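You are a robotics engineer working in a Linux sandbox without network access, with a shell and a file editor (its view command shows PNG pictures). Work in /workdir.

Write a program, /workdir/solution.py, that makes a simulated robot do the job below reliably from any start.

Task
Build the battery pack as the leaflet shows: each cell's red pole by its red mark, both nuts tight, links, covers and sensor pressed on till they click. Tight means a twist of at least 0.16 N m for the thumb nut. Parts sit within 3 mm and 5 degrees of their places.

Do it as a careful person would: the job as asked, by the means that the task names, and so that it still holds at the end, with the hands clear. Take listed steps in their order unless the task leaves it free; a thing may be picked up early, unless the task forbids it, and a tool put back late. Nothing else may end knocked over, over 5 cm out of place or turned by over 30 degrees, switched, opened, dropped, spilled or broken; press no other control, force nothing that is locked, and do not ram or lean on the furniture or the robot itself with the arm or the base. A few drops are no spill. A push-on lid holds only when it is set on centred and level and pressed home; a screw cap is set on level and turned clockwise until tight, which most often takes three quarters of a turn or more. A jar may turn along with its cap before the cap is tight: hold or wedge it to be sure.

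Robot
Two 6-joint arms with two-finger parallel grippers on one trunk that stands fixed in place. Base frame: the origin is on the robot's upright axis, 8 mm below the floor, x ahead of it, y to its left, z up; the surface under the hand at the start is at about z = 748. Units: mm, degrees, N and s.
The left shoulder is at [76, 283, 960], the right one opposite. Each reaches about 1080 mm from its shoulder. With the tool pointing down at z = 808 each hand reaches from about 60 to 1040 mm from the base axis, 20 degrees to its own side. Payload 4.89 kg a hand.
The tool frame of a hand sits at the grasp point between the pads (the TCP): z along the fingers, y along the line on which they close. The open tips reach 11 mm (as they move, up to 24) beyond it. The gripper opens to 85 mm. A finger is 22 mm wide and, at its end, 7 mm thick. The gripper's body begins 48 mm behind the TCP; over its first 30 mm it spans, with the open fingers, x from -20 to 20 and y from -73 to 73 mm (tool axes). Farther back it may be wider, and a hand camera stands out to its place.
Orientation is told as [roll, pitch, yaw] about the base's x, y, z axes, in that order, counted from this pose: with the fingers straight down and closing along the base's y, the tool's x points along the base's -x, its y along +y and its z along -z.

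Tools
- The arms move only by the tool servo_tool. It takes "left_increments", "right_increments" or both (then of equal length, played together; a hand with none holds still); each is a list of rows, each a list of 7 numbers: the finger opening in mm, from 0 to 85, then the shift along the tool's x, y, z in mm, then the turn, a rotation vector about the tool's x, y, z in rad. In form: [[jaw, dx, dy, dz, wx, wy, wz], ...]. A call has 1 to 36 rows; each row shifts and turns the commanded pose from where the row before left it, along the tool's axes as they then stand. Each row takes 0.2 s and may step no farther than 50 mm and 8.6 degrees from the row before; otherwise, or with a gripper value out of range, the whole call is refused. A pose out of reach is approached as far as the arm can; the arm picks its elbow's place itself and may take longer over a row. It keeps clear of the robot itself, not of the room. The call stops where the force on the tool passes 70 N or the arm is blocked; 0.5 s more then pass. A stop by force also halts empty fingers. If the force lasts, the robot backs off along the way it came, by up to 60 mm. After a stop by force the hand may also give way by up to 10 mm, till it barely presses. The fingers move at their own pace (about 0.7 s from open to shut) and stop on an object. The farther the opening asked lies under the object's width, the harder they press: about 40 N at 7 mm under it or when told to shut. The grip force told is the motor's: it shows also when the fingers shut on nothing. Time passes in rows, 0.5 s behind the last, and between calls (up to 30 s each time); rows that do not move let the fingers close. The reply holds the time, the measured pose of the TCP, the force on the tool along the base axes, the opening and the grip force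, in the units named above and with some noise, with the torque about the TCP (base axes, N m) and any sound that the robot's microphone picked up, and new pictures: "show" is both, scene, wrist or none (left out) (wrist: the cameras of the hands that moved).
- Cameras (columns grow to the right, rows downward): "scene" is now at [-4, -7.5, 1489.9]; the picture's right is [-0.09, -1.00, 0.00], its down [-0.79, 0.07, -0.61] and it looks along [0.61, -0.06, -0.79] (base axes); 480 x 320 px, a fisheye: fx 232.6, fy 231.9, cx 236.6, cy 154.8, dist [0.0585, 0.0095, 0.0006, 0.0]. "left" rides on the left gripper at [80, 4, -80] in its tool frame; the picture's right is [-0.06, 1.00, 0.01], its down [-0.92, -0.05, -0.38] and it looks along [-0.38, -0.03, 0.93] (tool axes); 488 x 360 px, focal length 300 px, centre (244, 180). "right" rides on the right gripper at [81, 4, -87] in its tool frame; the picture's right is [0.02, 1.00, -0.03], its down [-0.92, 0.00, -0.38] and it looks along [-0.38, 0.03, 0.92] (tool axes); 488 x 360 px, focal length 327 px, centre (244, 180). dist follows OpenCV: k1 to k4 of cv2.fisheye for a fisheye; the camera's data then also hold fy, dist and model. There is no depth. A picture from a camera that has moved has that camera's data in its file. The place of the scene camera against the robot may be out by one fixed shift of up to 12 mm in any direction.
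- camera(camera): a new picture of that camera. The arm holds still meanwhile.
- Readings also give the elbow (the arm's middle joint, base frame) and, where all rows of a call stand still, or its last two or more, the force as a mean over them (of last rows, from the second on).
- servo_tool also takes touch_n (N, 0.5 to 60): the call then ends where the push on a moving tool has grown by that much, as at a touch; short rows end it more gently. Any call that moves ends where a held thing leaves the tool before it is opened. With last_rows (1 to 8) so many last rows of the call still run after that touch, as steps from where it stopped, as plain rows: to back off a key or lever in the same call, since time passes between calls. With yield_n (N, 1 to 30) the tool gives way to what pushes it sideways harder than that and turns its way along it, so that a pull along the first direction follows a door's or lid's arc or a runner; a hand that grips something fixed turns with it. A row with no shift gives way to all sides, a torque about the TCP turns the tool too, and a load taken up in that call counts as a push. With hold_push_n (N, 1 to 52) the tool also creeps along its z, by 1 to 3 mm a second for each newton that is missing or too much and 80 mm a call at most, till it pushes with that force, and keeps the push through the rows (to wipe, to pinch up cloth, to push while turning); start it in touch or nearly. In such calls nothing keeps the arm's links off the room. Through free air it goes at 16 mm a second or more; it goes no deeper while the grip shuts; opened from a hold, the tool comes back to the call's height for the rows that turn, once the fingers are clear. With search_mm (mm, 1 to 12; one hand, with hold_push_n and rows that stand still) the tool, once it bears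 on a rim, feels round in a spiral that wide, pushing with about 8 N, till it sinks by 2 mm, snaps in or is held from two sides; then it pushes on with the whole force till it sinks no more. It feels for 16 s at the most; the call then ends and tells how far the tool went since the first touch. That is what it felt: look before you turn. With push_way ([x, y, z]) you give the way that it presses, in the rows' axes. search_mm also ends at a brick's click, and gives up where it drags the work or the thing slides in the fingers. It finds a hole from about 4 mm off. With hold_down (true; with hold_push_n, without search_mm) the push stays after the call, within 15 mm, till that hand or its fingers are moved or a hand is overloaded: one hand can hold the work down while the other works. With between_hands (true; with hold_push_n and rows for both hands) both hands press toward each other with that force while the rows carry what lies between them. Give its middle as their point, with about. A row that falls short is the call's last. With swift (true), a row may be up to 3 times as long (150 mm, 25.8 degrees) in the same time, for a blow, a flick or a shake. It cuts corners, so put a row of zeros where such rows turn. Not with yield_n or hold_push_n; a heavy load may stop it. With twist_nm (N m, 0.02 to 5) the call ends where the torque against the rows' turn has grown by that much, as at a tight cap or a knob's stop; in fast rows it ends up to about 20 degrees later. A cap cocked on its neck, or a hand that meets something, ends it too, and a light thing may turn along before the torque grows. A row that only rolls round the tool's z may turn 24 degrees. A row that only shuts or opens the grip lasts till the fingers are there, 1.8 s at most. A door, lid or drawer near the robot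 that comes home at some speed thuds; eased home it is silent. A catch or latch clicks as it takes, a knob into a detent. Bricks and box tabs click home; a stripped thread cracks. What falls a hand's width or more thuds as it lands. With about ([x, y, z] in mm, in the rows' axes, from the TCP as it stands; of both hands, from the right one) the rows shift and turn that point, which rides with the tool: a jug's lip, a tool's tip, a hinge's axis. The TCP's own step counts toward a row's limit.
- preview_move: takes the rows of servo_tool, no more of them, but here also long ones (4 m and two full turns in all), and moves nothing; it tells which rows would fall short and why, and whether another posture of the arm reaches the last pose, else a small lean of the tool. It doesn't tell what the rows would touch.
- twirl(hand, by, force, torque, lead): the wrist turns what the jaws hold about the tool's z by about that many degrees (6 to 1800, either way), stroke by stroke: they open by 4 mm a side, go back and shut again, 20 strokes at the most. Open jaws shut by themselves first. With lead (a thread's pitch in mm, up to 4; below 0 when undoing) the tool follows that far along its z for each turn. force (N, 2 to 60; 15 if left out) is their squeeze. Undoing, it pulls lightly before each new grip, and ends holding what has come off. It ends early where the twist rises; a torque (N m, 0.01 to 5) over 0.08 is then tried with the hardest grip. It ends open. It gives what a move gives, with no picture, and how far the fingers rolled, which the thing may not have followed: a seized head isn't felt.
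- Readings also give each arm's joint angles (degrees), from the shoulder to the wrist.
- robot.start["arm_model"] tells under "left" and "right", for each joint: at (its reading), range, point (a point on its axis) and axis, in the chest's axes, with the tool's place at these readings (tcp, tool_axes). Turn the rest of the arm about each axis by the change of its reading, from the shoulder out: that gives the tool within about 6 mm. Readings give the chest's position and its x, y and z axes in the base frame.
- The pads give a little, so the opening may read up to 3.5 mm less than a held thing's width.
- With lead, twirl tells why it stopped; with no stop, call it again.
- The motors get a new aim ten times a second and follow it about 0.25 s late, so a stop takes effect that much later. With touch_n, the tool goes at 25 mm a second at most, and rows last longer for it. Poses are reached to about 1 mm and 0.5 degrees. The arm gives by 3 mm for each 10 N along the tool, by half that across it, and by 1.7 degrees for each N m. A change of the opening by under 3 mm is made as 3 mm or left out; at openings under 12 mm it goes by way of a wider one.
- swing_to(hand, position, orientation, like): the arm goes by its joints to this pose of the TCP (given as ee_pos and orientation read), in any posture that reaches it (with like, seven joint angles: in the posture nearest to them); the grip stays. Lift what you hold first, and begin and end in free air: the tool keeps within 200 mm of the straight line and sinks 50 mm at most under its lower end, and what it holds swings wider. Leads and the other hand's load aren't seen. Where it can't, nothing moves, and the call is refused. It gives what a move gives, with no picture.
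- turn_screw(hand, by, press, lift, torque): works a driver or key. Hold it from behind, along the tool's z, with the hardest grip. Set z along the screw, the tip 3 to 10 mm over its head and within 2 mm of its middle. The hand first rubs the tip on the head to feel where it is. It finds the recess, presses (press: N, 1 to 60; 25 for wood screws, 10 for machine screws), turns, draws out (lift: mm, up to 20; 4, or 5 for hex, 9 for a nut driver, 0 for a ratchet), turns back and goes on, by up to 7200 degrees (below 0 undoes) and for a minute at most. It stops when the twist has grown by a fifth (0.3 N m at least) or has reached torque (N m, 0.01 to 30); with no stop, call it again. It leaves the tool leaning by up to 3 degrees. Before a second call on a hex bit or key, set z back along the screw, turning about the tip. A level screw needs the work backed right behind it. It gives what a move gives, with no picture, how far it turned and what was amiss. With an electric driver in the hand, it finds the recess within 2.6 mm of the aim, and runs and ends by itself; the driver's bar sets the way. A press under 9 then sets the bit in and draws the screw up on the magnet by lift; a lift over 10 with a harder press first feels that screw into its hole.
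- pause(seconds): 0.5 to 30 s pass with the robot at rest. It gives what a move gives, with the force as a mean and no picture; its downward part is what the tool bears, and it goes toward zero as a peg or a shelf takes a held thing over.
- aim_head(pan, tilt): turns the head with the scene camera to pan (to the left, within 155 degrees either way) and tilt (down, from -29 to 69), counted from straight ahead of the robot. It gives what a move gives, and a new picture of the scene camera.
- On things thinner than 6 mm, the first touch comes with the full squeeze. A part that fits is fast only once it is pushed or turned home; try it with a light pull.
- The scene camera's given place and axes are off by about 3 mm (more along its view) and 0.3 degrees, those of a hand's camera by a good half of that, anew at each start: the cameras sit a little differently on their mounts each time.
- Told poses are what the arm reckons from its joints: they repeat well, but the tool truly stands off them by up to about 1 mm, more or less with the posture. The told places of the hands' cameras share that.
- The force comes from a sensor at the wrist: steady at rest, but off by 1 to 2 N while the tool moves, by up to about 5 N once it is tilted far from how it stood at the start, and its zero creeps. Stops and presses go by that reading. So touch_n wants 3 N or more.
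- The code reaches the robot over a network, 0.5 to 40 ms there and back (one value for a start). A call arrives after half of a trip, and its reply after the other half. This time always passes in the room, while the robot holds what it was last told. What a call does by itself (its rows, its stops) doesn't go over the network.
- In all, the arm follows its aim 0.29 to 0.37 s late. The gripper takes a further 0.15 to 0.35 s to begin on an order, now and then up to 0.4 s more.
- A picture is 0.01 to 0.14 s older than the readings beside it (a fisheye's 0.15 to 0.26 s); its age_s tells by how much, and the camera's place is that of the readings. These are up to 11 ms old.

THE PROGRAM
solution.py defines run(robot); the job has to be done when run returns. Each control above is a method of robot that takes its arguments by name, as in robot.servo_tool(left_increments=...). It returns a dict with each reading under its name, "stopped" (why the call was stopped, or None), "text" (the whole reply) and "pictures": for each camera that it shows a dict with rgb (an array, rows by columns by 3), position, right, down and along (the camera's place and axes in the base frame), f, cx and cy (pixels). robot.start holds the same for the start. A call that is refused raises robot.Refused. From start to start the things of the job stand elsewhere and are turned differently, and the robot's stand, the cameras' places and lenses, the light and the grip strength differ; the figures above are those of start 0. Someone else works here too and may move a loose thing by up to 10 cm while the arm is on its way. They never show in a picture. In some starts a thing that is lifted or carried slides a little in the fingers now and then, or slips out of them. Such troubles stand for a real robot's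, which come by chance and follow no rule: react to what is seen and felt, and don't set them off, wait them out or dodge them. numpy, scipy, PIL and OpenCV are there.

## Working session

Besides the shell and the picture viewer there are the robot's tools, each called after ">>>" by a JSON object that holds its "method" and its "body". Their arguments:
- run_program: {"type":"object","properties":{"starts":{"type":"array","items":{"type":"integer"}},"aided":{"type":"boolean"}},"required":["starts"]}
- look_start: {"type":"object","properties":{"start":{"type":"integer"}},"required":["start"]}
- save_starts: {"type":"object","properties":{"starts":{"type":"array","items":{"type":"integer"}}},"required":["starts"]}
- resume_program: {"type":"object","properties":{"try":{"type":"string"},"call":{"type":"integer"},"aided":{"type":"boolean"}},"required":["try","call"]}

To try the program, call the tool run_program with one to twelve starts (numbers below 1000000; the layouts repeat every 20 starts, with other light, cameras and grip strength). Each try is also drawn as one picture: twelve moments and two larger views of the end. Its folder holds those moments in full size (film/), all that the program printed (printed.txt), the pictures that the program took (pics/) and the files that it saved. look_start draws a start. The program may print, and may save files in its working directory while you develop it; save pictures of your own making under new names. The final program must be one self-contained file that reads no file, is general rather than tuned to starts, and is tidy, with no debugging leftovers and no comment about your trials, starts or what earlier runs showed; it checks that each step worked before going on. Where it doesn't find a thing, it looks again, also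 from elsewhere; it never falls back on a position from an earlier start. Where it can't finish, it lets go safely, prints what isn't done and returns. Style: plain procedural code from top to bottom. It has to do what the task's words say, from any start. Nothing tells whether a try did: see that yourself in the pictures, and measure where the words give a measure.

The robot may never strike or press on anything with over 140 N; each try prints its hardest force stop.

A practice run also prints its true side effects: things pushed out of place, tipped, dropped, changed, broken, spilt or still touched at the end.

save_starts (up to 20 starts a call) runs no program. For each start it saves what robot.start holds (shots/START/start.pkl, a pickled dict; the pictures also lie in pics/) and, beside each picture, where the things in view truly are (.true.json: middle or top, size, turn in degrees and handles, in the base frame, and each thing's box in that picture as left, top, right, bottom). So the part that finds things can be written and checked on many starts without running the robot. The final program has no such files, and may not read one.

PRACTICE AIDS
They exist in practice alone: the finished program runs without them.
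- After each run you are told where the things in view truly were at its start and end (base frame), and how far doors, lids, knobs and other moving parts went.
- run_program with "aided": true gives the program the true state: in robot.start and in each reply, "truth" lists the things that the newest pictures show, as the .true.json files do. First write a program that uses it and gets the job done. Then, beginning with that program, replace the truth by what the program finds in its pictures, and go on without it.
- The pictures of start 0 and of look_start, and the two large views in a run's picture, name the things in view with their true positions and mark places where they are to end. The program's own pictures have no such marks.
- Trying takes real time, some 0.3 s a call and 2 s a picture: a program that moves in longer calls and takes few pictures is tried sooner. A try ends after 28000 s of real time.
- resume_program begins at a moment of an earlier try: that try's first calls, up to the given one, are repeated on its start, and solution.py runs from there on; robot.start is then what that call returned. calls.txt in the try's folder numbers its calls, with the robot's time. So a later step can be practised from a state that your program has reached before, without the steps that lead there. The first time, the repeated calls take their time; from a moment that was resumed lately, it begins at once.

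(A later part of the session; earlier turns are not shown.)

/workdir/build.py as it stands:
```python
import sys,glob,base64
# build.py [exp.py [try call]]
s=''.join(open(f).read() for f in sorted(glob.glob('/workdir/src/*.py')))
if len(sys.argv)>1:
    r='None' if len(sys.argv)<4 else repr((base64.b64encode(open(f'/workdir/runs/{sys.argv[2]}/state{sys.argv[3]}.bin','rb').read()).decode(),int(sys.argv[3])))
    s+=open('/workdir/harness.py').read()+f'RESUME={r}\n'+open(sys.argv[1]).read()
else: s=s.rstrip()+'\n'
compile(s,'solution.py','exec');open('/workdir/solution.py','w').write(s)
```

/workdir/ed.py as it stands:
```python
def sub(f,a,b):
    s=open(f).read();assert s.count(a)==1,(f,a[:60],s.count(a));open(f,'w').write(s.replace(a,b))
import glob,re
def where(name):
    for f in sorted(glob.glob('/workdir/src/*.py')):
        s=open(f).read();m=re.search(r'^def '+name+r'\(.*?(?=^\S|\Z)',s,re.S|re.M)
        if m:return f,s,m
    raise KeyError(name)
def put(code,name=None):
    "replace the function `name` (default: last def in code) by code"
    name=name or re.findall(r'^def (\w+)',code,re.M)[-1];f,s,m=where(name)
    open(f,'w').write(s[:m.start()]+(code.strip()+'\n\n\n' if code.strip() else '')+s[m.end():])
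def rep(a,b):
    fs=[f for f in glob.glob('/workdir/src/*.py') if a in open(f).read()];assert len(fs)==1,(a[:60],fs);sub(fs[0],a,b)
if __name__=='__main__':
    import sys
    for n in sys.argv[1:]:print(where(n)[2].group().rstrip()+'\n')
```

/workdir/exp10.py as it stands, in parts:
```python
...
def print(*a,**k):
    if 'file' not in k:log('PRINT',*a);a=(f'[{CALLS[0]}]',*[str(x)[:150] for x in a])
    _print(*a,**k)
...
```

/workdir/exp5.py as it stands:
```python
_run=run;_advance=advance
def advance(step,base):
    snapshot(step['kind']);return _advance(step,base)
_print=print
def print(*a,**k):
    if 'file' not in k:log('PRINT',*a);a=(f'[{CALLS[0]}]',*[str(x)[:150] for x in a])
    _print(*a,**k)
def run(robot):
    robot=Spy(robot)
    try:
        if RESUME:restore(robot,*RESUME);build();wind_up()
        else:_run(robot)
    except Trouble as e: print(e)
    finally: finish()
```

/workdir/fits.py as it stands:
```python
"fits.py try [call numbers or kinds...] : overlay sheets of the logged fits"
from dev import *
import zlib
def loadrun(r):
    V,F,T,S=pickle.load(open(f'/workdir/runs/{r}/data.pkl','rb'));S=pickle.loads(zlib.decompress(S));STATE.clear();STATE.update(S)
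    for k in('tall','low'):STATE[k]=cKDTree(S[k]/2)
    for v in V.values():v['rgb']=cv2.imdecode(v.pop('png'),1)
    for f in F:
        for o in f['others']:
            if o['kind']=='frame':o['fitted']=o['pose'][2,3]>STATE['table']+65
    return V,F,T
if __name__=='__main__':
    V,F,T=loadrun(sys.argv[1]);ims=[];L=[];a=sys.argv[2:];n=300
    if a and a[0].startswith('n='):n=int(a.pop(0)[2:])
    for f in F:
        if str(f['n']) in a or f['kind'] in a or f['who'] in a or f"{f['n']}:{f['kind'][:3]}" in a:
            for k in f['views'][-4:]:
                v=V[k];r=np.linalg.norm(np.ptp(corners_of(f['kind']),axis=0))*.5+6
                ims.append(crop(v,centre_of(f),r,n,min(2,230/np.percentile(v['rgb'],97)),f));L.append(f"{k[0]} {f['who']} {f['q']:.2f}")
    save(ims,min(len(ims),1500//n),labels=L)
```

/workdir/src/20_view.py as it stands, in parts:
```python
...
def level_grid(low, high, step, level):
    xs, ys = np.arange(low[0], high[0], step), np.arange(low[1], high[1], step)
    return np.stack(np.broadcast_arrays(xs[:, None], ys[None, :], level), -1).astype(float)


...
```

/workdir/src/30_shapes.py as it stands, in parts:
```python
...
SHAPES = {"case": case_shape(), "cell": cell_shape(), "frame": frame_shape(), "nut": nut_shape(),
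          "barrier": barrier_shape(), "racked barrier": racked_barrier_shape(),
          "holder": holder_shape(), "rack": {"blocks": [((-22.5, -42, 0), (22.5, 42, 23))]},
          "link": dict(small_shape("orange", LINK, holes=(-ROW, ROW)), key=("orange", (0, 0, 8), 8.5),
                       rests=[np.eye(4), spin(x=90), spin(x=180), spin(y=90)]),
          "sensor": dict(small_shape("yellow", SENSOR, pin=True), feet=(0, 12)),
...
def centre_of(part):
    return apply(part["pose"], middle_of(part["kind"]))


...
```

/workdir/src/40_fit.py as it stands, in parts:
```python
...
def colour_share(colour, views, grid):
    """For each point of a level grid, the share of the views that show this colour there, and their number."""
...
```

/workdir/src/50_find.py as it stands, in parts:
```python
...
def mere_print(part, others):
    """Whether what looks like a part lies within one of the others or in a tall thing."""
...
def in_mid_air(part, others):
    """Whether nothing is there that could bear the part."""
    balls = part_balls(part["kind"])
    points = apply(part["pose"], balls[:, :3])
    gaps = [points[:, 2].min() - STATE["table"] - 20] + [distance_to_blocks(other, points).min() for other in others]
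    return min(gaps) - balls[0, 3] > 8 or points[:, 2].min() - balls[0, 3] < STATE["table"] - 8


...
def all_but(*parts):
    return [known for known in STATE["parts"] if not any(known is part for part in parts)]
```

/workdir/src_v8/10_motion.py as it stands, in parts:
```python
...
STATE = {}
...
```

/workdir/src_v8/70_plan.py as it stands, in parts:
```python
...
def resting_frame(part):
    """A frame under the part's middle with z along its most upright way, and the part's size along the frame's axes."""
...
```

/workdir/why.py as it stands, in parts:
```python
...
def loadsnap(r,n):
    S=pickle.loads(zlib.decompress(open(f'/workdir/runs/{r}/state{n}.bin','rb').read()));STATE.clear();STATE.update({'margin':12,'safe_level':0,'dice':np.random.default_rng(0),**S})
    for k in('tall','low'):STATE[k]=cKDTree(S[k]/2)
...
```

View /workdir/v/a.jpg

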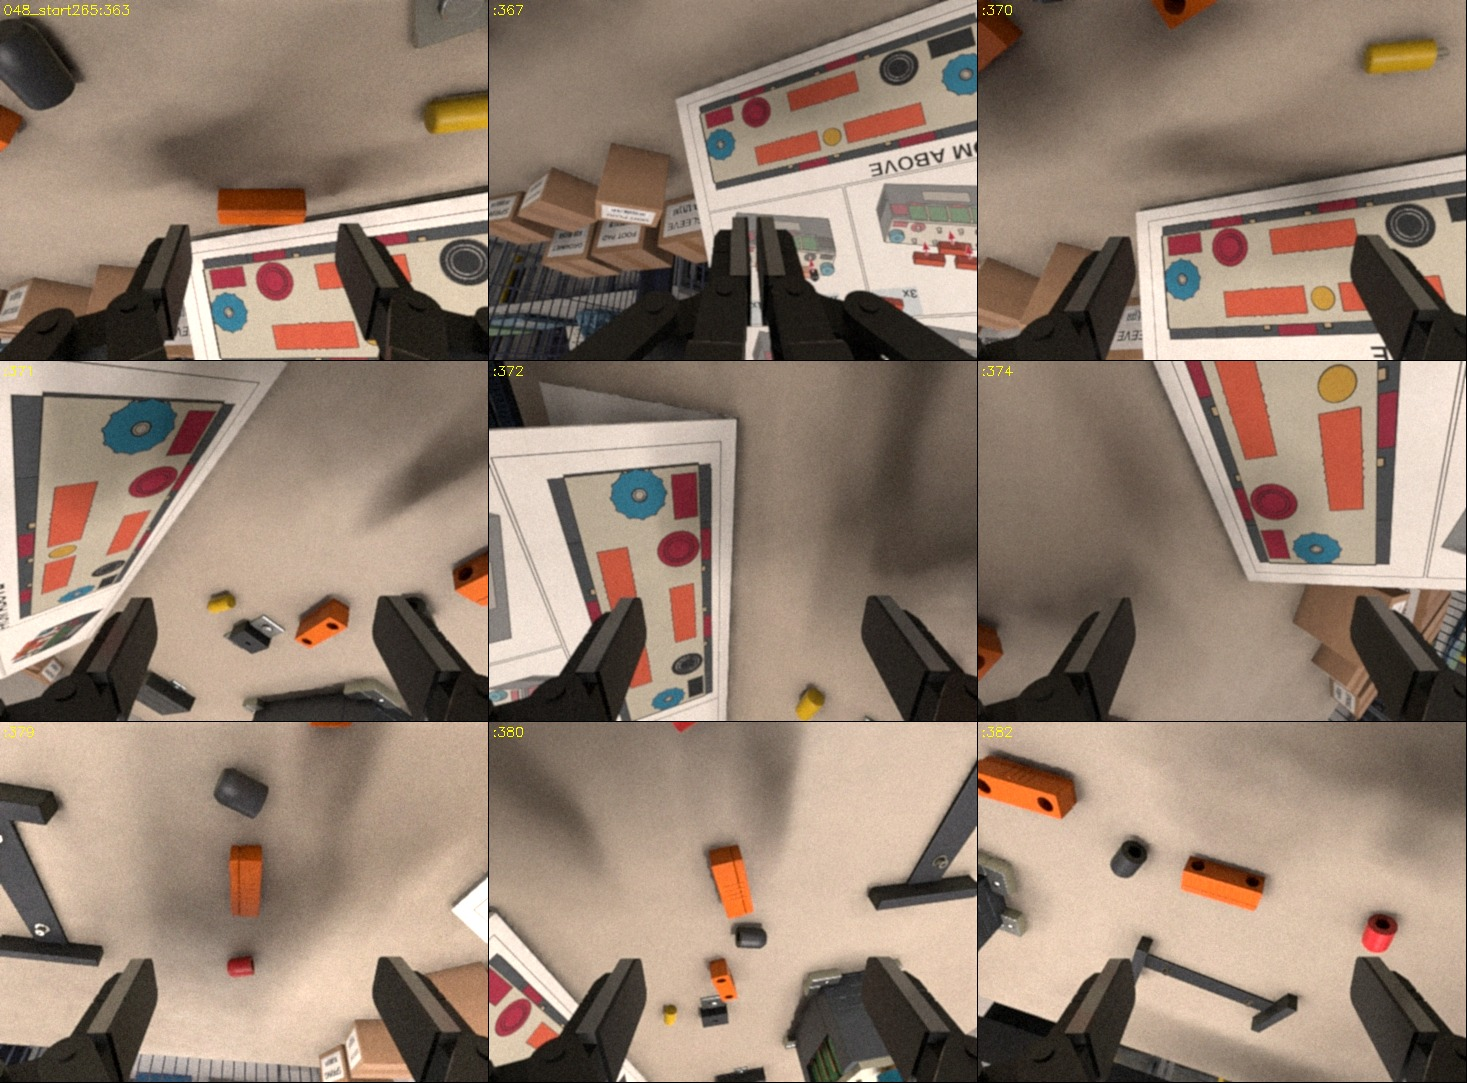

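```bash
cd /workdir && cat src/90_main.py && python ed.py inspect look_round take
```

```text
# ---------------------------------------------------------------- the job

def leaflet_steps():
    """The parts in the leaflet's order, each with the thing that takes it and its seat there."""
    steps = [("barrier", "case", (x, 0, RIB), 0) for x in (-PITCH, 0, PITCH)]
    steps += [("cell", "case", (BAYS[bay], 0, FLOOR), 180 * (bay % 2)) for bay in (0, 2, 1, 3)]
    steps += [("frame", "case", (0, 0, DECK), 0)]
    steps += [("nut", "frame", (x, 0, LID - DECK), 0) for x in (-STUD, STUD)]
    steps += [(kind, "frame", (x, y, LID - DECK), 0) for kind, x, y in (
        ("link", -PITCH, ROW), ("link", PITCH, ROW), ("link", 0, -ROW),
        ("sensor", 0, ROW), ("red cover", BAYS[3], -ROW), ("black cover", BAYS[0], -ROW))]
    return [{"kind": kind, "base": base, "seat": shift(*np.multiply(place, STATE["scale"])) @ spin(z=yaw),
             "part": None, "tight": False, "done": False}
            for kind, base, place, yaw in steps]


def in_seat(part, seat, height):
    """Whether the part stands square over its seat, and less than this high above it."""
    kind, local = part["kind"], inverse(seat) @ part["pose"]
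    offset = apply(local, middle_of(kind)) - middle_of(kind)
    upright = abs(local[2, 2]) if kind == "barrier" else local[2, 2]
    along = 1 if kind in ROUND else abs(local[0, 0]) if kind in ("barrier", "link") else local[0, 0]
    return np.hypot(*offset[:2]) < 3 and -4 < offset[2] < height and min(upright, along) > 0.99


def next_part(kind, base):
    """The loose part of this kind that lies nearest, unless no hand got at it."""
    loose = [part for part in STATE["parts"] if part["kind"] == kind and not part.get("fitted")]
    return min(loose, key=lambda part: (part.get("awkward", 0), np.linalg.norm(centre_of(part) - centre_of(base))),
               default={"kind": kind, "pose": STATE["case"]["pose"], "sure": False, "lost": True})


def carry(step, base):
    """Takes the step's part to its seat or a move nearer to it; gives the hand if it now holds the part in its seat."""
    part = step["part"]
    for STATE["margin"] in TALL_MARGINS[:1 + 6 * part.get("awkward", 0)]:
        plan = make_plan(part, base, step["seat"])
        if plan["cost"] < IMPOSSIBLE:
            break
    STATE["margin"] = TALL_MARGINS[0]
    if (plan["cost"] >= IMPOSSIBLE or len(STATE["failed"]) > 1) and make_room(part):
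        return None
    if plan["cost"] >= IMPOSSIBLE:
        part["awkward"], step["part"] = part.get("awkward", 0) + 1, None
        raise Trouble("no hand gets at it")
    hand = plan["hand"]
    if "base" in plan:
        seat = inverse(plan["base"]["pose"]) @ plan["goal"]
        measure_base(hand, plan["base"])
    take(part, plan)
    if in_seat(part, base["pose"] @ step["seat"], entered_below(part["kind"])):
        return hand
    lift(hand, 30)
    if "base" in plan:
        insert(hand, plan["base"], seat)
    else:
        set_down(hand, plan["goal"])
        part["moves"] = part.get("moves", 0) + 1
    return hand if plan.get("base") is base else let_go(hand)


def advance(step, base):
    """Does the next thing that a step needs; tells whether its part is now in for good."""
    kind = step["kind"]
    part = step["part"] = step["part"] or next_part(kind, base)
    locate(part)
    seat = base["pose"] @ step["seat"]
    if STATE["clicked"] or (kind in LAID_IN or step["tight"]) and in_seat(part, seat, 2.5):
        return True
    if kind != "nut" and in_seat(part, seat, entered_below(kind)):
        press_home(part, [12] if kind in LAID_IN else [30, 45, 59])
        return STATE["clicked"]
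    hand = carry(step, base)
    if not hand:
        return False
    seat = base["pose"] @ step["seat"]
    if kind == "nut":
        step["tight"] = tighten(hand, seat)
    elif kind not in LAID_IN:
        bear_down(hand, [14, 28, 42, 52])
    let_go(hand)
    part["pose"], on_edge = fit_edges(kind, seat, [STATE[hand]["view"]], (0.5, 0.5, 2, 0, 0, 0.3), all_but(part),
                                      reaches=(3, 2))
    return STATE["clicked"] or (kind in LAID_IN or step["tight"]) and on_edge > 0.45 and in_seat(part, seat, 2.0)


def free_hands():
    """After some trouble: puts back what a hand still holds, or else lets go where it is, and gets clear."""
    for hand in HANDS:
        side, part = STATE[hand], STATE[hand]["load"]
        if not part:
            continue
        stay(hand, 4)
        if side["opening"] < 1.5:
            held_at = side["pose"] @ side["hold"]
            below = [place for place in side["places"] if np.linalg.norm((held_at - place)[:2, 3]) < 10]
            part["pose"] = below[0] if below else moved_to(part["pose"], [*side["pose"][:2, 3], STATE["table"]])
            part.update(lost=not below, sure=part["kind"] in LAID_IN)
            side["load"] = None
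            go(hand, raised(side["aim"], 60), 12)
        elif grip_fits(hand) and not STATE["clicked"] and not side.pop("putting back", False):
            side["putting back"] = True
            lift(hand, 45)
            set_down(hand, side["places"][0])
            let_go(hand)
        else:
            go(hand, raised(side["aim"], -200), 5, touch_n=3)
            let_go(hand)
            part["sure"] = False
        side.pop("putting back", None)


def build():
    """Works through the leaflet; a step that fails is tried afresh from what is then seen."""
    for step in STATE["steps"]:
        base = next(part for part in STATE["parts"] if part["kind"] == step["base"])
        STATE.update(clicked=False, failed=[], searches=0)
        for _ in range(14):
            if not step["done"] and STATE["searches"] < 3:
                try:
                    free_hands()
                    step["done"] = advance(step, base)
                except Trouble as trouble:
                    print(f"{step['kind']}: {trouble}")
        if not step["done"]:
            return
        step["part"].update(fitted=True, pose=base["pose"] @ step["seat"])


def wind_up():
    """Puts down what is still held, takes the hands clear and tells how far the job has got."""
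    for _ in range(3):
        try:
            free_hands()
            take_turn(None)
            break
        except Trouble as trouble:
            print(trouble)
    missing = [step["kind"] for step in STATE["steps"] if not step["done"]]
    print("not done: " + ", ".join(missing) if missing else "the pack is built")


def run(robot):
    try:
        begin(robot)
        take_stock()
        for hand in HANDS[::-1]:
            calibrate(hand)
        STATE["steps"] = leaflet_steps()
        build()
    except Trouble as trouble:
        print(trouble)
    wind_up()


def inspect(part):
    """Looks closely at a part, from more sides when in doubt; gives the share of its outline that was seen."""
    kind, guess, views = part["kind"], dict(part), []
    way = heading(resting_frame(part)[0][:, 0]) + 45 * (kind in LAID_IN)
    distance, slant = (200, 32) if kind in LAID_IN else (170, 45)
    for turn in (0, 90, 45):
        middle = centre_of(guess)
        views = views[-2:] + look_at(middle, distance, [(way + turn, slant), (way + turn + 180, slant)])
        if not views:
            return 0.0
        pose, on_edge, lead = (*where_expected(part, views), 1) if part["sure"] else (part["pose"], -1, 0)
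        colours = [close_likeness(kind, other, views) for other in (pose, *turned_over(kind, pose))]
        if colours[0] < max(colours) - 0.25:
            on_edge = -1
        if on_edge < CLEAR:
            other = how_it_lies(kind, middle, views, all_but(part))
            pose, on_edge, lead = other if other[1] > on_edge + 0.1 else (pose, on_edge, lead)
        guess["pose"] = pose
        in_view = np.linalg.norm(centre_of(guess) - middle) < 30
        if on_edge < 0.15 or in_view and (turn or on_edge > CLEAR and lead > 0.2):
            break
    if on_edge > SEEN:
        part.update(pose=pose, sure=True)
    return on_edge

def look_round(hand, target, distance, ways):
    """Pictures of a point from several ways, each given as a heading and an angle from the upright."""
    views = []
    for azimuth, slant in ways:
        eyes = [target + apply(spin(z=azimuth + aside) @ spin(y=slant * steeper), UP) * distance * farther
                for steeper in (1, 0.7, 0.3) for farther in (1, 1.25, 1.6) for aside in (0, 25, -25, 55, -55)]
        clearest_first = (eye for badly in (0, 1) for eye in eyes if sight_blocked(eye, target) == badly)
        views += look_from(hand, clearest_first, target)
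    return views

def take(part, plan):
    """Brings the fingers round the part, after a last look, and shuts them."""
    hand, kind = plan["hand"], part["kind"]
    side, grip = STATE[hand], inverse(part["pose"]) @ plan["pose"]
    depth = tip_reach(plan["width"]) - apply(inverse(grip), corners_of(kind))[:, 2].min()
    thickness = resting_frame(part)[1][2]
    deeper = np.clip(centre_of(part)[2] - STATE["table"] + 1, 2.5, 6) if thickness < 4 else 0
    take_turn(hand)
    ready_fingers(hand, plan["width"] + 7 if deeper else plan["opening"])
    travel(hand, plan["pose"] @ shift(z=-depth - 20), show="wrist")
    pose, on_edge = fit_edges(kind, part["pose"], [side["view"]], (0.5, 0.5, 0.1, 0, 0, 0.3), all_but(part),
                              reaches=(3.5, 2))
    STATE["failed"].append(plan["pose"])
    if len(outline_points(kind, part["pose"], side["view"], all_but(part))[0]) < 10:
        pose = part["pose"]
    elif on_edge < 0.25:
        raise Trouble("it is not where it was")
    part["pose"] = pose
    go(hand, raised(pose @ grip, -deeper), 2 if deeper else 4, touch_n=4)
    if side["pose"][2, 3] - (pose @ grip)[2, 3] > np.clip(thickness / 3, 2, 3.5):
        go(hand, side["aim"] @ shift(z=-30))
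        raise Trouble("the fingers met something on their way to it")
    squeezed = plan["width"] - 3 if plan["on_socket"] else 0.0
    set_jaws(hand, max(squeezed, plan["width"] - 12) if plan["width"] > 30 else squeezed)
    miss = change_of(inverse(side["pose"]) @ pose @ grip)
    side.update(load=part, hold=stepped(miss * (1, 0, 1, 0, 1, 0)) @ plan["hold"],
                width=plan["width"], span=plan["span"], places=[pose, plan["goal"]])
    check_grip(hand)
    side["jaw"], part["handled"] = squeezed, True
    STATE["failed"].pop()
```

```bash
cd /workdir && python ed.py how_it_lies new_parts colour_share level_grid take_stock; grep -n "first views\|\"stock\"" src/*.py; grep -n "^CLEAR\|^SEEN" src/*.py
```

```text
def how_it_lies(kind, middle, views, others):
    """Tries a part on each of its sides and each way round near a place, level at first and then leaning.

    Gives the best pose, the share of its outline that lies on edges, and its lead over the best other way up.
    """
    found, slack = [], 8 if kind in LAID_IN else 4
    places = middle + 3.5 * slack * lattice(range(-2, 3), range(-2, 3), 0)
    places = [place for place in places
              if all(distance_to_blocks(other, place) > 6 for other in others if other["kind"] == kind)]
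    for lean in (0, 15):
        for rest in SHAPES[kind]["rests"]:
            poses = np.concatenate([turned_copies([on_table(kind, rest)], middle_of(kind), place, 15)
                                    for place in [middle, *places]])
            poses = np.concatenate([poses, raised(poses, max(0, middle[2] - apply(poses[0], middle_of(kind))[2]))])
            pose = best_pose(kind, poses, views, (slack, slack, slack if lean else 1, lean, lean, 10),
                             14 if lean else 7)[0]
            axes = moved_to(resting_frame({"kind": kind, "pose": pose})[0], apply(pose, middle_of(kind)))
            for yaw in range(0, 180, 90 if kind not in ROUND else 180 if abs(rest[2, 2]) > 0.5 else 45):
                turned = axes @ spin(z=yaw) @ inverse(axes) @ pose
                if kind in ROUND or np.ptp(likeness(kind, np.array([pose, turned]), views)) < 0.2:
                    found.append(weighed(kind, turned, views, others, lean, (6 + slack / 2, 5, 3, 2)))
        for _, _, pose in sorted(found, key=lambda item: -item[0])[:3]:
            found += [weighed(kind, other, views, others, lean, (4, 2)) for other in turned_over(kind, pose)]
        score, on_edge, pose = max(found, key=lambda item: item[0])
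        if on_edge > 0.7:
            break
    agreements = np.array([item[2][:3, 2] @ pose[:3, 2] for item in found])
    rivals = (np.abs(agreements) if kind == "barrier" else agreements) < 0.7
    return pose, on_edge * (score > on_edge), score - np.max([item[0] for item in found], where=rivals, initial=0)

def new_parts(kind, views, low, high, fallen=False):
    """The best candidates, ranked by colours and edges together."""
    models = {("barrier", False): ["racked barrier"], ("frame", True): ["frame", "overturned frame"]}
    found = [part for model in models.get((kind, fallen), [kind])
             for part in candidates(kind, model, views, low, high, fallen)[:KIT[kind] + 3]]
    for part in found:
        lean = 3 if kind == "frame" or fallen else 0
        part["pose"], on_edge = fit_edges(kind, part["pose"], views, (2, 2, 2, lean, lean, 5), STATE["parts"],
                                          reaches=(3, 2))
        part["score"] += on_edge
    return sorted(found, key=lambda part: -part["score"])

def colour_share(colour, views, grid):
    """For each point of a level grid, the share of the views that show this colour there, and their number."""
    found, seen = np.zeros((2, *grid.shape[:2]), np.float32)
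    for view in views:
        image, shown = from_above(view, colour_map(view, colour), grid)
        found += image * shown
        seen += shown
    return found / 255 / np.maximum(seen, 2), seen

def level_grid(low, high, step, level):
    xs, ys = np.arange(low[0], high[0], step), np.arange(low[1], high[1], step)
    return np.stack(np.broadcast_arrays(xs[:, None], ys[None, :], level), -1).astype(float)

def take_stock():
    """Finds the case, the parts and whatever else stands on the table."""
    for offset in (0, 30, 60):
        views = survey(offset)
        pose, on_edge = find_case(views)
        if on_edge > SEEN:
            break
    else:
        raise Trouble("the case is not to be seen")
    STATE["case"] = {"kind": "case", "pose": pose, "fitted": True}
    STATE.update(parts=[STATE["case"]], middle=pose[1, 3], side_room=680.0)
    for hand in HANDS:
        fit_camera_seat(hand, views, (2, 2, 2, 0, 0, 1), (3, 2))
    tall, low = tall_things(views), low_things(views)
    for kind, count in KIT.items():
        if kind not in ("cell", "barrier"):
            chart_room(tall, low)
        found = new_parts(kind, views, *WORK_AREA)[:count]
        racks = [{"kind": "rack", "pose": moved_to(part["pose"], [*centre_of(part)[:2], STATE["table"]])}
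                 for part in found if kind == "barrier"]
        STATE["parts"] += found + racks
    chart_room(tall, low)
    STATE["first views"], STATE["stock"] = views, [dict(part) for part in STATE["parts"]]
    STATE["bench"] = cv2.convexHull(np.array([centre_of(part)[:2] for part in STATE["parts"]], np.float32))

src/65_survey.py:69:    STATE["first views"], STATE["stock"] = views, [dict(part) for part in STATE["parts"]]
src/85_search.py:6:    if any(distance_to(known, middle) < 40 for known in STATE["stock"] if known["kind"] in (kind, "case")):
src/85_search.py:9:    return colour_share(SHAPES[kind]["colour"], STATE["first views"], patch)[0].mean() > 0.6
src/80_handle.py:3:SEEN, CLEAR = 0.35, 0.6
```

```bash
cd /workdir && cat why.py | head -40; python ed.py resting_frame centre_of distance_to where_expected weighed
```

```text
"why.py TRY CALL [kind] : what speaks against the grips on the loose parts of a kind in a snapshot"
from dev import *
import zlib
def loadsnap(r,n):
    S=pickle.loads(zlib.decompress(open(f'/workdir/runs/{r}/state{n}.bin','rb').read()));STATE.clear();STATE.update({'margin':12,'safe_level':0,'dice':np.random.default_rng(0),**S})
    for k in('tall','low'):STATE[k]=cKDTree(S[k]/2)
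def blame(hand,pose,opening,without):
    b=hand_balls(hand,opening);b=np.vstack([np.c_[apply(pose,b[:,:3]),b[:,3]],arm_balls(hand,pose)]);m=b[:,:3]
    ab=m[:,2]-STATE['table'];ab[:8]=4*ab[:8]-3
    D={'tall':STATE['tall'].query(m)[0]-12,'low':STATE['low'].query(m)[0],'table':ab,'side':STATE['side_room']-abs(m[:,1]-STATE['middle'])}
    for i,p in enumerate(all_but(*without)):D[p['kind']+str(i)]=distance_to_blocks(p,m)
    L=sorted(((round(float((d-b[:,3]).min()),1),k,int((d-b[:,3]).argmin())) for k,d in D.items()))[:2]
    return 'slack %.0f'%posture(hand,pose)['slack'],L
if __name__=='__main__':
    loadsnap(sys.argv[1],sys.argv[2])
    kind=next(s for s in STATE['steps'] if not s['done'])['kind']
    for p in STATE['parts']:
        if p['kind']==kind and not p.get('fitted'):
            print(kind,centre_of(p),p['pose'][:3,2])
            for name,G in(('plain',plain_grips(p,(0,10,20,30),True)),('right',righting_grips(p)),('rough',rough_grips(p))):
                for g in rated(p,G)[:2]:print(name,g['hand'],'lean %.0f'%angle_between(g['pose'][:3,2],-UP),turn_of(g['askew']).round(),'w %.0f cost %.0f'%(g['width'],g['cost']),blame(g['hand'],g['pose'],g['opening'],[p]))
            st=next(s for s in STATE['steps'] if not s['done']);base=next(q for q in STATE['parts'] if q['kind']==st['base'])
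            g=make_plan(p,base,st['seat']);print('PLAN',g.get('hand'),g['cost'],g.get('fuss'),g.get('base',{}).get('kind'),'pose' in g and change_of(inverse(p['pose'])@g['pose']@DOWNWARD).round())
def resting_frame(part):
    """A frame under the part's middle with z along its most upright way, and the part's size along the frame's axes."""
    kind, axes = part["kind"], part["pose"][:3, :3]
    size = np.ptp(blocks_of(kind)[0], axis=0)
    up = int(np.argmax(np.abs(axes[2])))
    if kind in ROUND and abs(axes[2, 2]) < 0.8:
        across = unit(np.cross(axes[:, 2], UP))
        axes, up = np.c_[across, np.cross(axes[:, 2], across), axes[:, 2]], 1
    along = 0 if up == 2 else 2
    x, z = axes[:, along], axes[:, up] * np.sign(axes[2, up])
    frame = shift(*(centre_of(part) - z * size[up] / 2))
    frame[:3, :3] = np.c_[x, np.cross(z, x), z]
    return frame, size[[along, 3 - up - along, up]]

def centre_of(part):
    return apply(part["pose"], middle_of(part["kind"]))

def distance_to(part, points):
    """How far the points are from the box round a part."""
    box, local = corners_of(part["kind"]), apply(inverse(part["pose"]), points)
    return np.linalg.norm(local - np.clip(local, box.min(0), box.max(0)), axis=-1)

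def where_expected(part, views):
    """Fits a part near its known pose, a small correction being likelier than a large one."""
    kind, axes = part["kind"], moved_to(resting_frame(part)[0], centre_of(part))
    sway = (3, 3) if axes[2, 2] < 0.99 or kind == "frame" and not part.get("fitted") else (0, 3 * (kind == "barrier"))
    starts = [(0, (3, 2)), (0, (9, 5, 3, 2))] + [(aside, (4, 3, 2)) for aside in (-6, -3, 3, 6) if kind == "barrier"]
    fits = [fit_edges(kind, part["pose"] @ shift(x=aside), views, (2, 2, 2, *sway, 3), all_but(part), axes,
                      reaches=reaches)
            for aside, reaches in starts]
    return max(fits, key=lambda fit: fit[1] + 0.02 * (fit is fits[0]))

def weighed(kind, pose, views, others, lean, reaches):
    """A pose fitted to the edges, with the share of the outline on them and a score for how likely it is."""
    pose, on_edge = fit_edges(kind, pose, views, (3, 3, 3, lean, lean, 20), others, reaches=reaches,
                              coloured=kind != "barrier")
    part = {"kind": kind, "pose": pose}
    odd = 0.12 * (resting_frame(part)[0][2, 2] < 0.995) + (mere_print(part, others) or in_mid_air(part, others))
    odd += 2 * any(distance_to_blocks(other, centre_of(part)) == 0 for other in others if other["kind"] == kind)
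    odd += 0.15 * (kind == "barrier" and abs(pose[2, 1]) > 0.9 and pose[2, 3] > STATE["table"] + 33.5 * STATE["scale"])
    upright = 0.1 * pose[2, 2] - 0.05 * pose[2, 2] ** 2
    return on_edge + close_likeness(kind, pose, views) + upright - odd, on_edge, pose
```

```bash
cd /workdir && python ed.py mere_print in_mid_air chart_room; grep -n "mere_print\|in_mid_air" src/*.py
cat > t41.py <<'E'
from why import *
import glob,re
r=sys.argv[1]
for f in sorted(glob.glob(f'runs/{r}/state*.bin'),key=lambda f:int(re.findall(r'state(\d+)',f)[0])):
    n=int(re.findall(r'state(\d+)',f)[0])
    if n<370: continue
    loadsnap(r,n)
    for p in STATE['parts']:
        if p['kind']=='link' and not p.get('fitted'):
            m=centre_of(p)
            patch=level_grid(m-4,m+5,4,m[2])
            cs=colour_share(SHAPES['link']['colour'],STATE['first views'],patch) if 'first views' in STATE and STATE['first views'] else None
            print(n,m.round(),'tilt %.2f'%resting_frame(p)[0][2,2],mere_print(p,all_but(p)),in_mid_air(p,all_but(p)),cs and (cs[0].mean().round(2),cs[1].mean()),'tall %.1f low %.1f'%(STATE['tall'].query(m)[0],STATE['low'].query(m)[0]))
E
export OMP_NUM_THREADS=1 OPENBLAS_NUM_THREADS=1; python t41.py 048_start265
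```

```text
def mere_print(part, others):
    """Whether what looks like a part lies within one of the others or in a tall thing."""
    kind, middle = part["kind"], centre_of(part)
    for other in others:
        loose_frame = other["kind"] == "frame" and not other.get("fitted")
        least = 8 if loose_frame else 0.5 if kind == "barrier" != other["kind"] else 3.5
        if distance_to_blocks(other, middle) < least:
            return True
    in_case = kind not in LAID_IN and distance_to(STATE["case"], middle + 12 * UP) < 3
    return in_case or STATE["tall"].query_ball_point(middle, 30, return_length=True) > 8

def in_mid_air(part, others):
    """Whether nothing is there that could bear the part."""
    balls = part_balls(part["kind"])
    points = apply(part["pose"], balls[:, :3])
    gaps = [points[:, 2].min() - STATE["table"] - 20] + [distance_to_blocks(other, points).min() for other in others]
    return min(gaps) - balls[0, 3] > 8 or points[:, 2].min() - balls[0, 3] < STATE["table"] - 8

def chart_room(tall, low):
    """Keeps what else stands on the table, apart from the parts."""
    for part in STATE["parts"]:
        tall, low = tall[distance_to(part, tall) > 35], low[distance_to(part, low) > 6]
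    columns = [tall[tall[:, 2] - drop > STATE["table"] + 25] - drop * UP for drop in range(0, 320, 12)]
    STATE["tall"] = cKDTree(np.unique(np.round(np.vstack(columns) / 12), axis=0) * 12)
    STATE["low"] = cKDTree(low)

src/50_find.py:63:        if not mere_print(part, others) and not in_mid_air(part, STATE["parts"]) and all(
src/50_find.py:75:def mere_print(part, others):
src/50_find.py:87:def in_mid_air(part, others):
src/50_find.py:120:    odd = 0.12 * (resting_frame(part)[0][2, 2] < 0.995) + (mere_print(part, others) or in_mid_air(part, others))
377 [881. -55. 760.] tilt 0.74 True False None tall 9.6 low 22.8
377 [ 743. -181.  738.] tilt 1.00 False False None tall 134.3 low 12.7
391 [881. -55. 760.] tilt 0.74 True False None tall 9.6 low 22.8
391 [480. -95. 737.] tilt 1.00 False False None tall 394.2 low 105.5
408 [881. -55. 760.] tilt 0.74 True False None tall 9.6 low 22.8
411 [880. -55. 761.] tilt 0.74 True False None tall 9.8 low 23.5
416 [880. -54. 761.] tilt 0.73 True False None tall 10.3 low 23.2
425 [887. -53. 761.] tilt 0.71 True False None tall 7.6 low 23.2
435 [886. -54. 763.] tilt 0.71 True False None tall 7.9 low 25.0
445 [885. -54. 765.] tilt 0.71 True False None tall 7.5 low 26.8
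455 [883. -55. 767.] tilt 0.71 True False None tall 7.6 low 28.8
465 [883. -55. 768.] tilt 0.71 True True None tall 7.1 low 30.1
475 [883. -55. 768.] tilt 0.72 True True None tall 7.4 low 30.6
485 [883. -55. 769.] tilt 0.72 True True None tall 7.5 low 31.1
495 [883. -55. 769.] tilt 0.73 True True None tall 7.4 low 31.2
508 [883. -55. 769.] tilt 0.73 True True None tall 6.7 low 31.0
522 [885. -56. 769.] tilt 0.76 True True None tall 5.1 low 31.2
535 [887. -55. 770.] tilt 0.77 True True None tall 5.2 low 32.0
```

```bash
cd /workdir && python ed.py close_likeness likeness candidates; grep -n "first views" exp5.py build.py *.py | head
```

```text
def close_likeness(kind, pose, views):
    """The likeness of a well fitted pose, counting sockets that show on the underside or on another side."""
    elsewhere = max(0, *[sockets_seen(kind, other, views) for other in turned_over(kind, pose)])
    return likeness(kind, pose[None], views)[0] + 0.6 * (sockets_seen(kind, pose, views) - elsewhere)

def likeness(kind, poses, views):
    """How well the colours in the views agree with a part at each of these poses."""
    total = silhouette_match(kind, poses, views) if SHAPES[kind].get("silhouette") else np.zeros(len(poses))
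    for points, facing, colour, weight in SHAPES[kind]["spots"]:
        world = placed(poses, points)
        found, seen = 0.0, 0.0
        for view in views:
            pixels = project(view, world)
            shown = sample(open_sight(view), pixels)
            if facing is not None:
                toward = unit(camera_pose(view)[:3, 3] - world[:, 0])
                shown = shown * ramp(np.sum(toward * (poses[:, :3, :3] @ facing), 1), 0.15, 0.1)[:, None]
            found = found + shown * colour_at(view, colour, pixels)
            seen = seen + shown
        total += weight * np.mean(found / np.maximum(seen, max(1, len(views) / 4)), 1)
    return total

def candidates(kind, model, views, low, high, fallen):
    """Everything unknown in this stretch of the table that looks like such a part, the likeliest first.

    A fallen part is also looked for on its other sides, leaning, and on top of other things.
    """
    shape, size = SHAPES[model], np.median(np.ptp(corners_of(kind), axis=0))
    poses = [on_table(kind, rest) for rest in shape["rests"]]
    colour, key, blur = shape["colour"], middle_of(kind), min(size / 3, 12)
    if "key" in shape and (kind == "frame" or not fallen):
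        colour, key, blur = shape["key"]
        key, poses = np.multiply(key, STATE["scale"]), poses[:3 if fallen else 1]
    level = np.mean([apply(pose, key)[2] for pose in poses[:3]])
    grid, heights = level_grid(low, high, 2, level), range(0, 100, 12) if fallen else shape.get("feet", [0])
    searches = [(poses, (5, 5, 1 + 4 * fallen, 0, 0, 10), 8, 0)]
    if fallen or kind == "frame":
        leaning = [raised(poses[0], 10) @ spin(x=lean) for lean in (-20, 0, 20) if kind == "frame"]
        searches.append((poses + leaning, (7, 7, 7, 8, 8, 8), 14, 0.06))
    found = []
    for point in colour_peaks(colour, views, grid, heights, blur, 0.04, 40 if model == "racked barrier" else 16):
        for starts, play_room, rounds, oddness in searches:
            tried = raised(turned_copies(starts, key, point, 6 if kind == "frame" else 10), point[2] - level)
            if likeness(model, tried, views).max() > 0.25:
                pose, score = best_pose(model, tried, views, play_room, rounds)
                found.append({"kind": kind, "pose": pose, "score": score - oddness,
                              "sure": kind in LAID_IN and not fallen})
    distinct, others = [], [other for other in STATE["parts"] if not (fallen and has_gone(other, views))]
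    for part in sorted(found, key=lambda part: -part["score"]):
        if not mere_print(part, others) and not in_mid_air(part, STATE["parts"]) and all(
                np.linalg.norm(centre_of(part) - centre_of(other)) > 0.55 * size for other in distinct):
            distinct.append(part)
    return distinct

harness.py:51:    S={k:v for k,v in STATE.items() if k not in('robot','first views')}
harness.py:58:    S=pickle.loads(zlib.decompress(base64.b64decode(blob)));STATE.update({'first views':[],'stock':[],'clicked':False,'safe_level':0,'dice':np.random.default_rng(0),**S},robot=robot);CALLS[0]=n
solution.py:1240:    STATE["first views"], STATE["stock"] = views, [dict(part) for part in STATE["parts"]]
solution.py:1836:    return colour_share(SHAPES[kind]["colour"], STATE["first views"], patch)[0].mean() > 0.6
solution.py:2096:    S={k:v for k,v in STATE.items() if k not in('robot','first views')}
solution.py:2103:    S=pickle.loads(zlib.decompress(base64.b64decode(blob)));STATE.update({'first views':[],'stock':[],'clicked':False,'safe_level':0,'dice':np.random.default_rng(0),**S},robot=robot);CALLS[0]=n
t25.py:1:"true against false 'lies' fits: on_edge, likeness, colour share in the first views"
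t41.py:12:            cs=colour_share(SHAPES['link']['colour'],STATE['first views'],patch) if 'first views' in STATE and STATE['first views'] else None
```

```bash
cd /workdir && cat t25.py; sed -n 1,80p harness.py
```

```text
"true against false 'lies' fits: on_edge, likeness, colour share in the first views"
from fits import *
import glob,os
from multiprocessing import Pool
def job(r):
    V,F,T=loadrun(r);out=[];first=[v for (n,h),v in V.items() if 1<n<=26];cv2.setNumThreads(1)
    for f in F:
        if f['who']!='lies' or f['q']<.3:continue
        k=f['kind'];c=centre_of(f);vs=[V[x] for x in f['views']]
        tr=[t for n,ts in T if f['n']-4<=n<=f['n'] for t in ts if k.split()[-1] in t['name'] ]
        e=min([np.linalg.norm(c-t['centre']) for t in tr]+[999])
        pts=apply(f['pose'],SHAPES[k]['spots'][0][0]*STATE['scale'])[None];col=SHAPES[k]['spots'][0][2];fo=se=0
        for v in first:
            px=project(v,pts);sh=sample(open_sight(v),px);fo=fo+(sh*sample(colour_map(v,col),px)).sum();se=se+sh.sum()
        out.append((k,r[:3]+r[9:],f['n'],round(f['q'],2),round(close_likeness(k,f['pose'],vs),2),round(fo/max(se,1),2),round(e)))
        for v in vs:
            for x in list(v):
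                if x not in('hand','told','f','centre','tool','opening','n','rgb'):del v[x]
    return out
R=sorted(os.path.basename(os.path.dirname(p)) for p in glob.glob('runs/03[5-8]*/data.pkl'))
O=sum(Pool(2).map(job,R,1),[]);pickle.dump(O,open('t25.pkl','wb'))
for k in sorted({o[0] for o in O}):
    good=np.array([o[3:6] for o in O if o[0]==k and o[6]<22]);print(k,'true',len(good),'q',np.percentile(good[:,0],[0,10,50]),'like',np.percentile(good[:,1],[0,5,10,50]),'before',np.percentile(good[:,2],[50,90,100]))
    print('  false',*[f"{o[1]}:{o[2]} q{o[3]} l{o[4]:.2f} b{o[5]:.2f}|" for o in O if o[0]==k and o[6]>=22][:34])

# ================= development harness =================
import pickle,zlib,base64,sys,traceback
np.set_printoptions(precision=2,suppress=True,linewidth=200)
LOG=open('log.txt','w');CALLS=[0];LIMIT=[1000];FITS=[];VIEWS={};TRUTH=[]
def log(*a): print(f'[{CALLS[0]}]',*a,file=LOG,flush=True)
def bare(v): return {k:v[k] for k in('hand','told','f','centre','tool','opening','n')}
class Spy:
    def __init__(s,r): s.r=r;s.start=r.start;s.Refused=r.Refused
    def __getattr__(s,name):
        def call(**k):
            assert CALLS[0]<LIMIT[0],'call limit';r=getattr(s.r,name)(**k);CALLS[0]+=1
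            who='>'.join(f.name for f in traceback.extract_stack()[-5:-1] if f.name not in('play','run','stay','go','wrapped'))
            h=k.get('hand') or [h for h in HANDS if h+'_increments' in k][0]
            extra=[l for l in r['text'].split('\n') if l.strip() and not l.startswith(('left_','right_','chest','head pan','time_s','truth','left joints','right joints','stopped in','stops so far','hardest press'))]
            log(who,h[0],len(k.get(h+'_increments',[])),{a:b for a,b in k.items() if 'incre' not in a and a!='hand'} or '',f"t={r.get('time_s')}",r.get(h+'_ee_pos'),'F',r.get(h+'_ft_force'),'T',r.get(h+'_wrist_torque'),'w',r.get(h+'_grip_width'),r.get(h+'_grip_force'),'STOP:'+str(r['stopped'])[:90] if r.get('stopped') else '',' / '.join(extra)[:400])
            if r.get('truth'):TRUTH.append((CALLS[0],[{a:t[a] for a in('name','centre','yaw','tilt','foot_top_z') if a in t} for t in r['truth']]))
            return r
        return call
_make_view=make_view
def make_view(hand,p):
    v=_make_view(hand,p);v['n']=CALLS[0];VIEWS[(CALLS[0],hand)]=dict(bare(v),png=cv2.imencode('.png',v['rgb'])[1]);return v
_fit_edges=fit_edges
def fit_edges(kind,pose,views,doubt,others=(),axes=None,**k):
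    p,q=_fit_edges(kind,pose,views,doubt,others,axes,**k);who=sys._getframe(1).f_code.co_name
    if who not in('new_parts','how_it_lies','measure_hold','<genexpr>','weighed','<listcomp>','where_expected'):
        A=shift(*apply(pose,middle_of(kind))) if axes is None else axes;d=inverse(A)@p@inverse(pose)@A
        log('  fit',who,kind,'on_edge %.2f'%q,'moved',d[:3,3],turn_of(d),'at',p[:3,3],'yaw %.1f tilt %.1f'%(heading(p[:,0]),angle_between(p[:3,2],UP)))
        FITS.append(dict(n=CALLS[0],who=who,kind=kind,before=pose,pose=p,q=q,views=[(v['n'],v['hand']) for v in views],others=[{'kind':o['kind'],'pose':o['pose']} for o in others]))
    return p,q
_mh=measure_hold
def measure_hold(hand,*a):
    S=STATE[hand];b=S['pose']@S['hold'];r=_mh(hand,*a);p=S['pose']@S['hold'];A=S['pose']@shift(z=15);k=S['load']['kind'];q=_fit_edges(k,p,[S['view']],[.01]*6,reaches=(2,))[1]
    log('  fit hold',k,'on_edge %.2f'%q,'moved',change_of(inverse(A)@p@inverse(b)@A),'at',p[:3,3])
    FITS.append(dict(n=CALLS[0],who='hold',kind=k,before=b,pose=p,q=q,views=[(S['view']['n'],hand)],others=[]));return r
_how=how_it_lies
def how_it_lies(kind,middle,views,others):
    p,q,l=_how(kind,middle,views,others);log('  lies',kind,'on_edge %.2f lead %.2f'%(q,l),'at',p[:3,3],'z axis',p[:3,2])
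    FITS.append(dict(n=CALLS[0],who='lies',kind=kind,before=shift(*middle),pose=p,q=q,views=[(v['n'],v['hand']) for v in views],others=[{'kind':o['kind'],'pose':o['pose'],'fitted':o.get('fitted')} for o in others]));return p,q,l
_where=where_expected
def where_expected(part,views):
    p,q=_where(part,views);log('  where',part['kind'],'on_edge %.2f'%q,'moved',(p-part['pose'])[:3,3],'at',p[:3,3],'yaw %.1f tilt %.1f'%(heading(p[:,0]),angle_between(p[:3,2],UP)))
    FITS.append(dict(n=CALLS[0],who='where',kind=part['kind'],before=part['pose'],pose=p,q=q,views=[(v['n'],v['hand']) for v in views],others=[{'kind':o['kind'],'pose':o['pose']} for o in all_but(part)]));return p,q
_new=new_parts
def new_parts(kind,views,low,high,fallen=False):
    r=_new(kind,views,low,high,fallen);log('  new',kind,*[f"{np.round(centre_of(p)).astype(int)}{p['score']:.2f}" for p in r[:5]]);return r
_plan=make_plan
def make_plan(part,base,seat):
    p=_plan(part,base,seat);log('  plan',part['kind'],p.get('hand'),'lean %.0f'%angle_between(p.get('pose',DOWNWARD)[:3,2],-UP),'fuss %.0f'%p.get('fuss',0),'cost %.0f'%p['cost'],p.get('base',{}).get('kind','table'),p.get('goal',np.eye(4))[:3,3]);return p
def packed():
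    S={k:v for k,v in STATE.items() if k not in('robot','first views')}
    for h in HANDS:S[h]={k:v for k,v in S[h].items() if k!='view'}
    for k in('tall','low'):S[k]=np.round(S[k].data*2).astype(np.int16)
    return zlib.compress(pickle.dumps(S))
def snapshot(tag=''):
    open(f'state{CALLS[0]}.bin','wb').write(packed());log('=== snapshot',tag)
def restore(robot,blob,n):
    S=pickle.loads(zlib.decompress(base64.b64decode(blob)));STATE.update({'first views':[],'stock':[],'clicked':False,'safe_level':0,'dice':np.random.default_rng(0),**S},robot=robot);CALLS[0]=n
    for k in('tall','low'):STATE[k]=cKDTree(S[k]/2)
    note(robot.start)
def finish():
    pickle.dump((VIEWS,FITS,TRUTH,packed()),open('data.pkl','wb'))
_free_way=free_way
def free_way(hand,goal):
    p=_free_way(hand,goal)
    if not p:log('  NOWAY',hand,STATE[hand]['aim'][:3,3],goal[:3,3])
    else:
        room=clearance(hand,np.array(p),STATE[hand]['opening'] if STATE[hand]['load'] else STATE[hand]['jaw'])
        if room.min()<min(room[0],room[-1],18)-2.5 or room.min()<4:log('  TIGHTWAY',hand,'room %.0f %.0f %.0f'%(room[0],room.min(),room[-1]),p[room.argmin()][:3,3])
    return p
```

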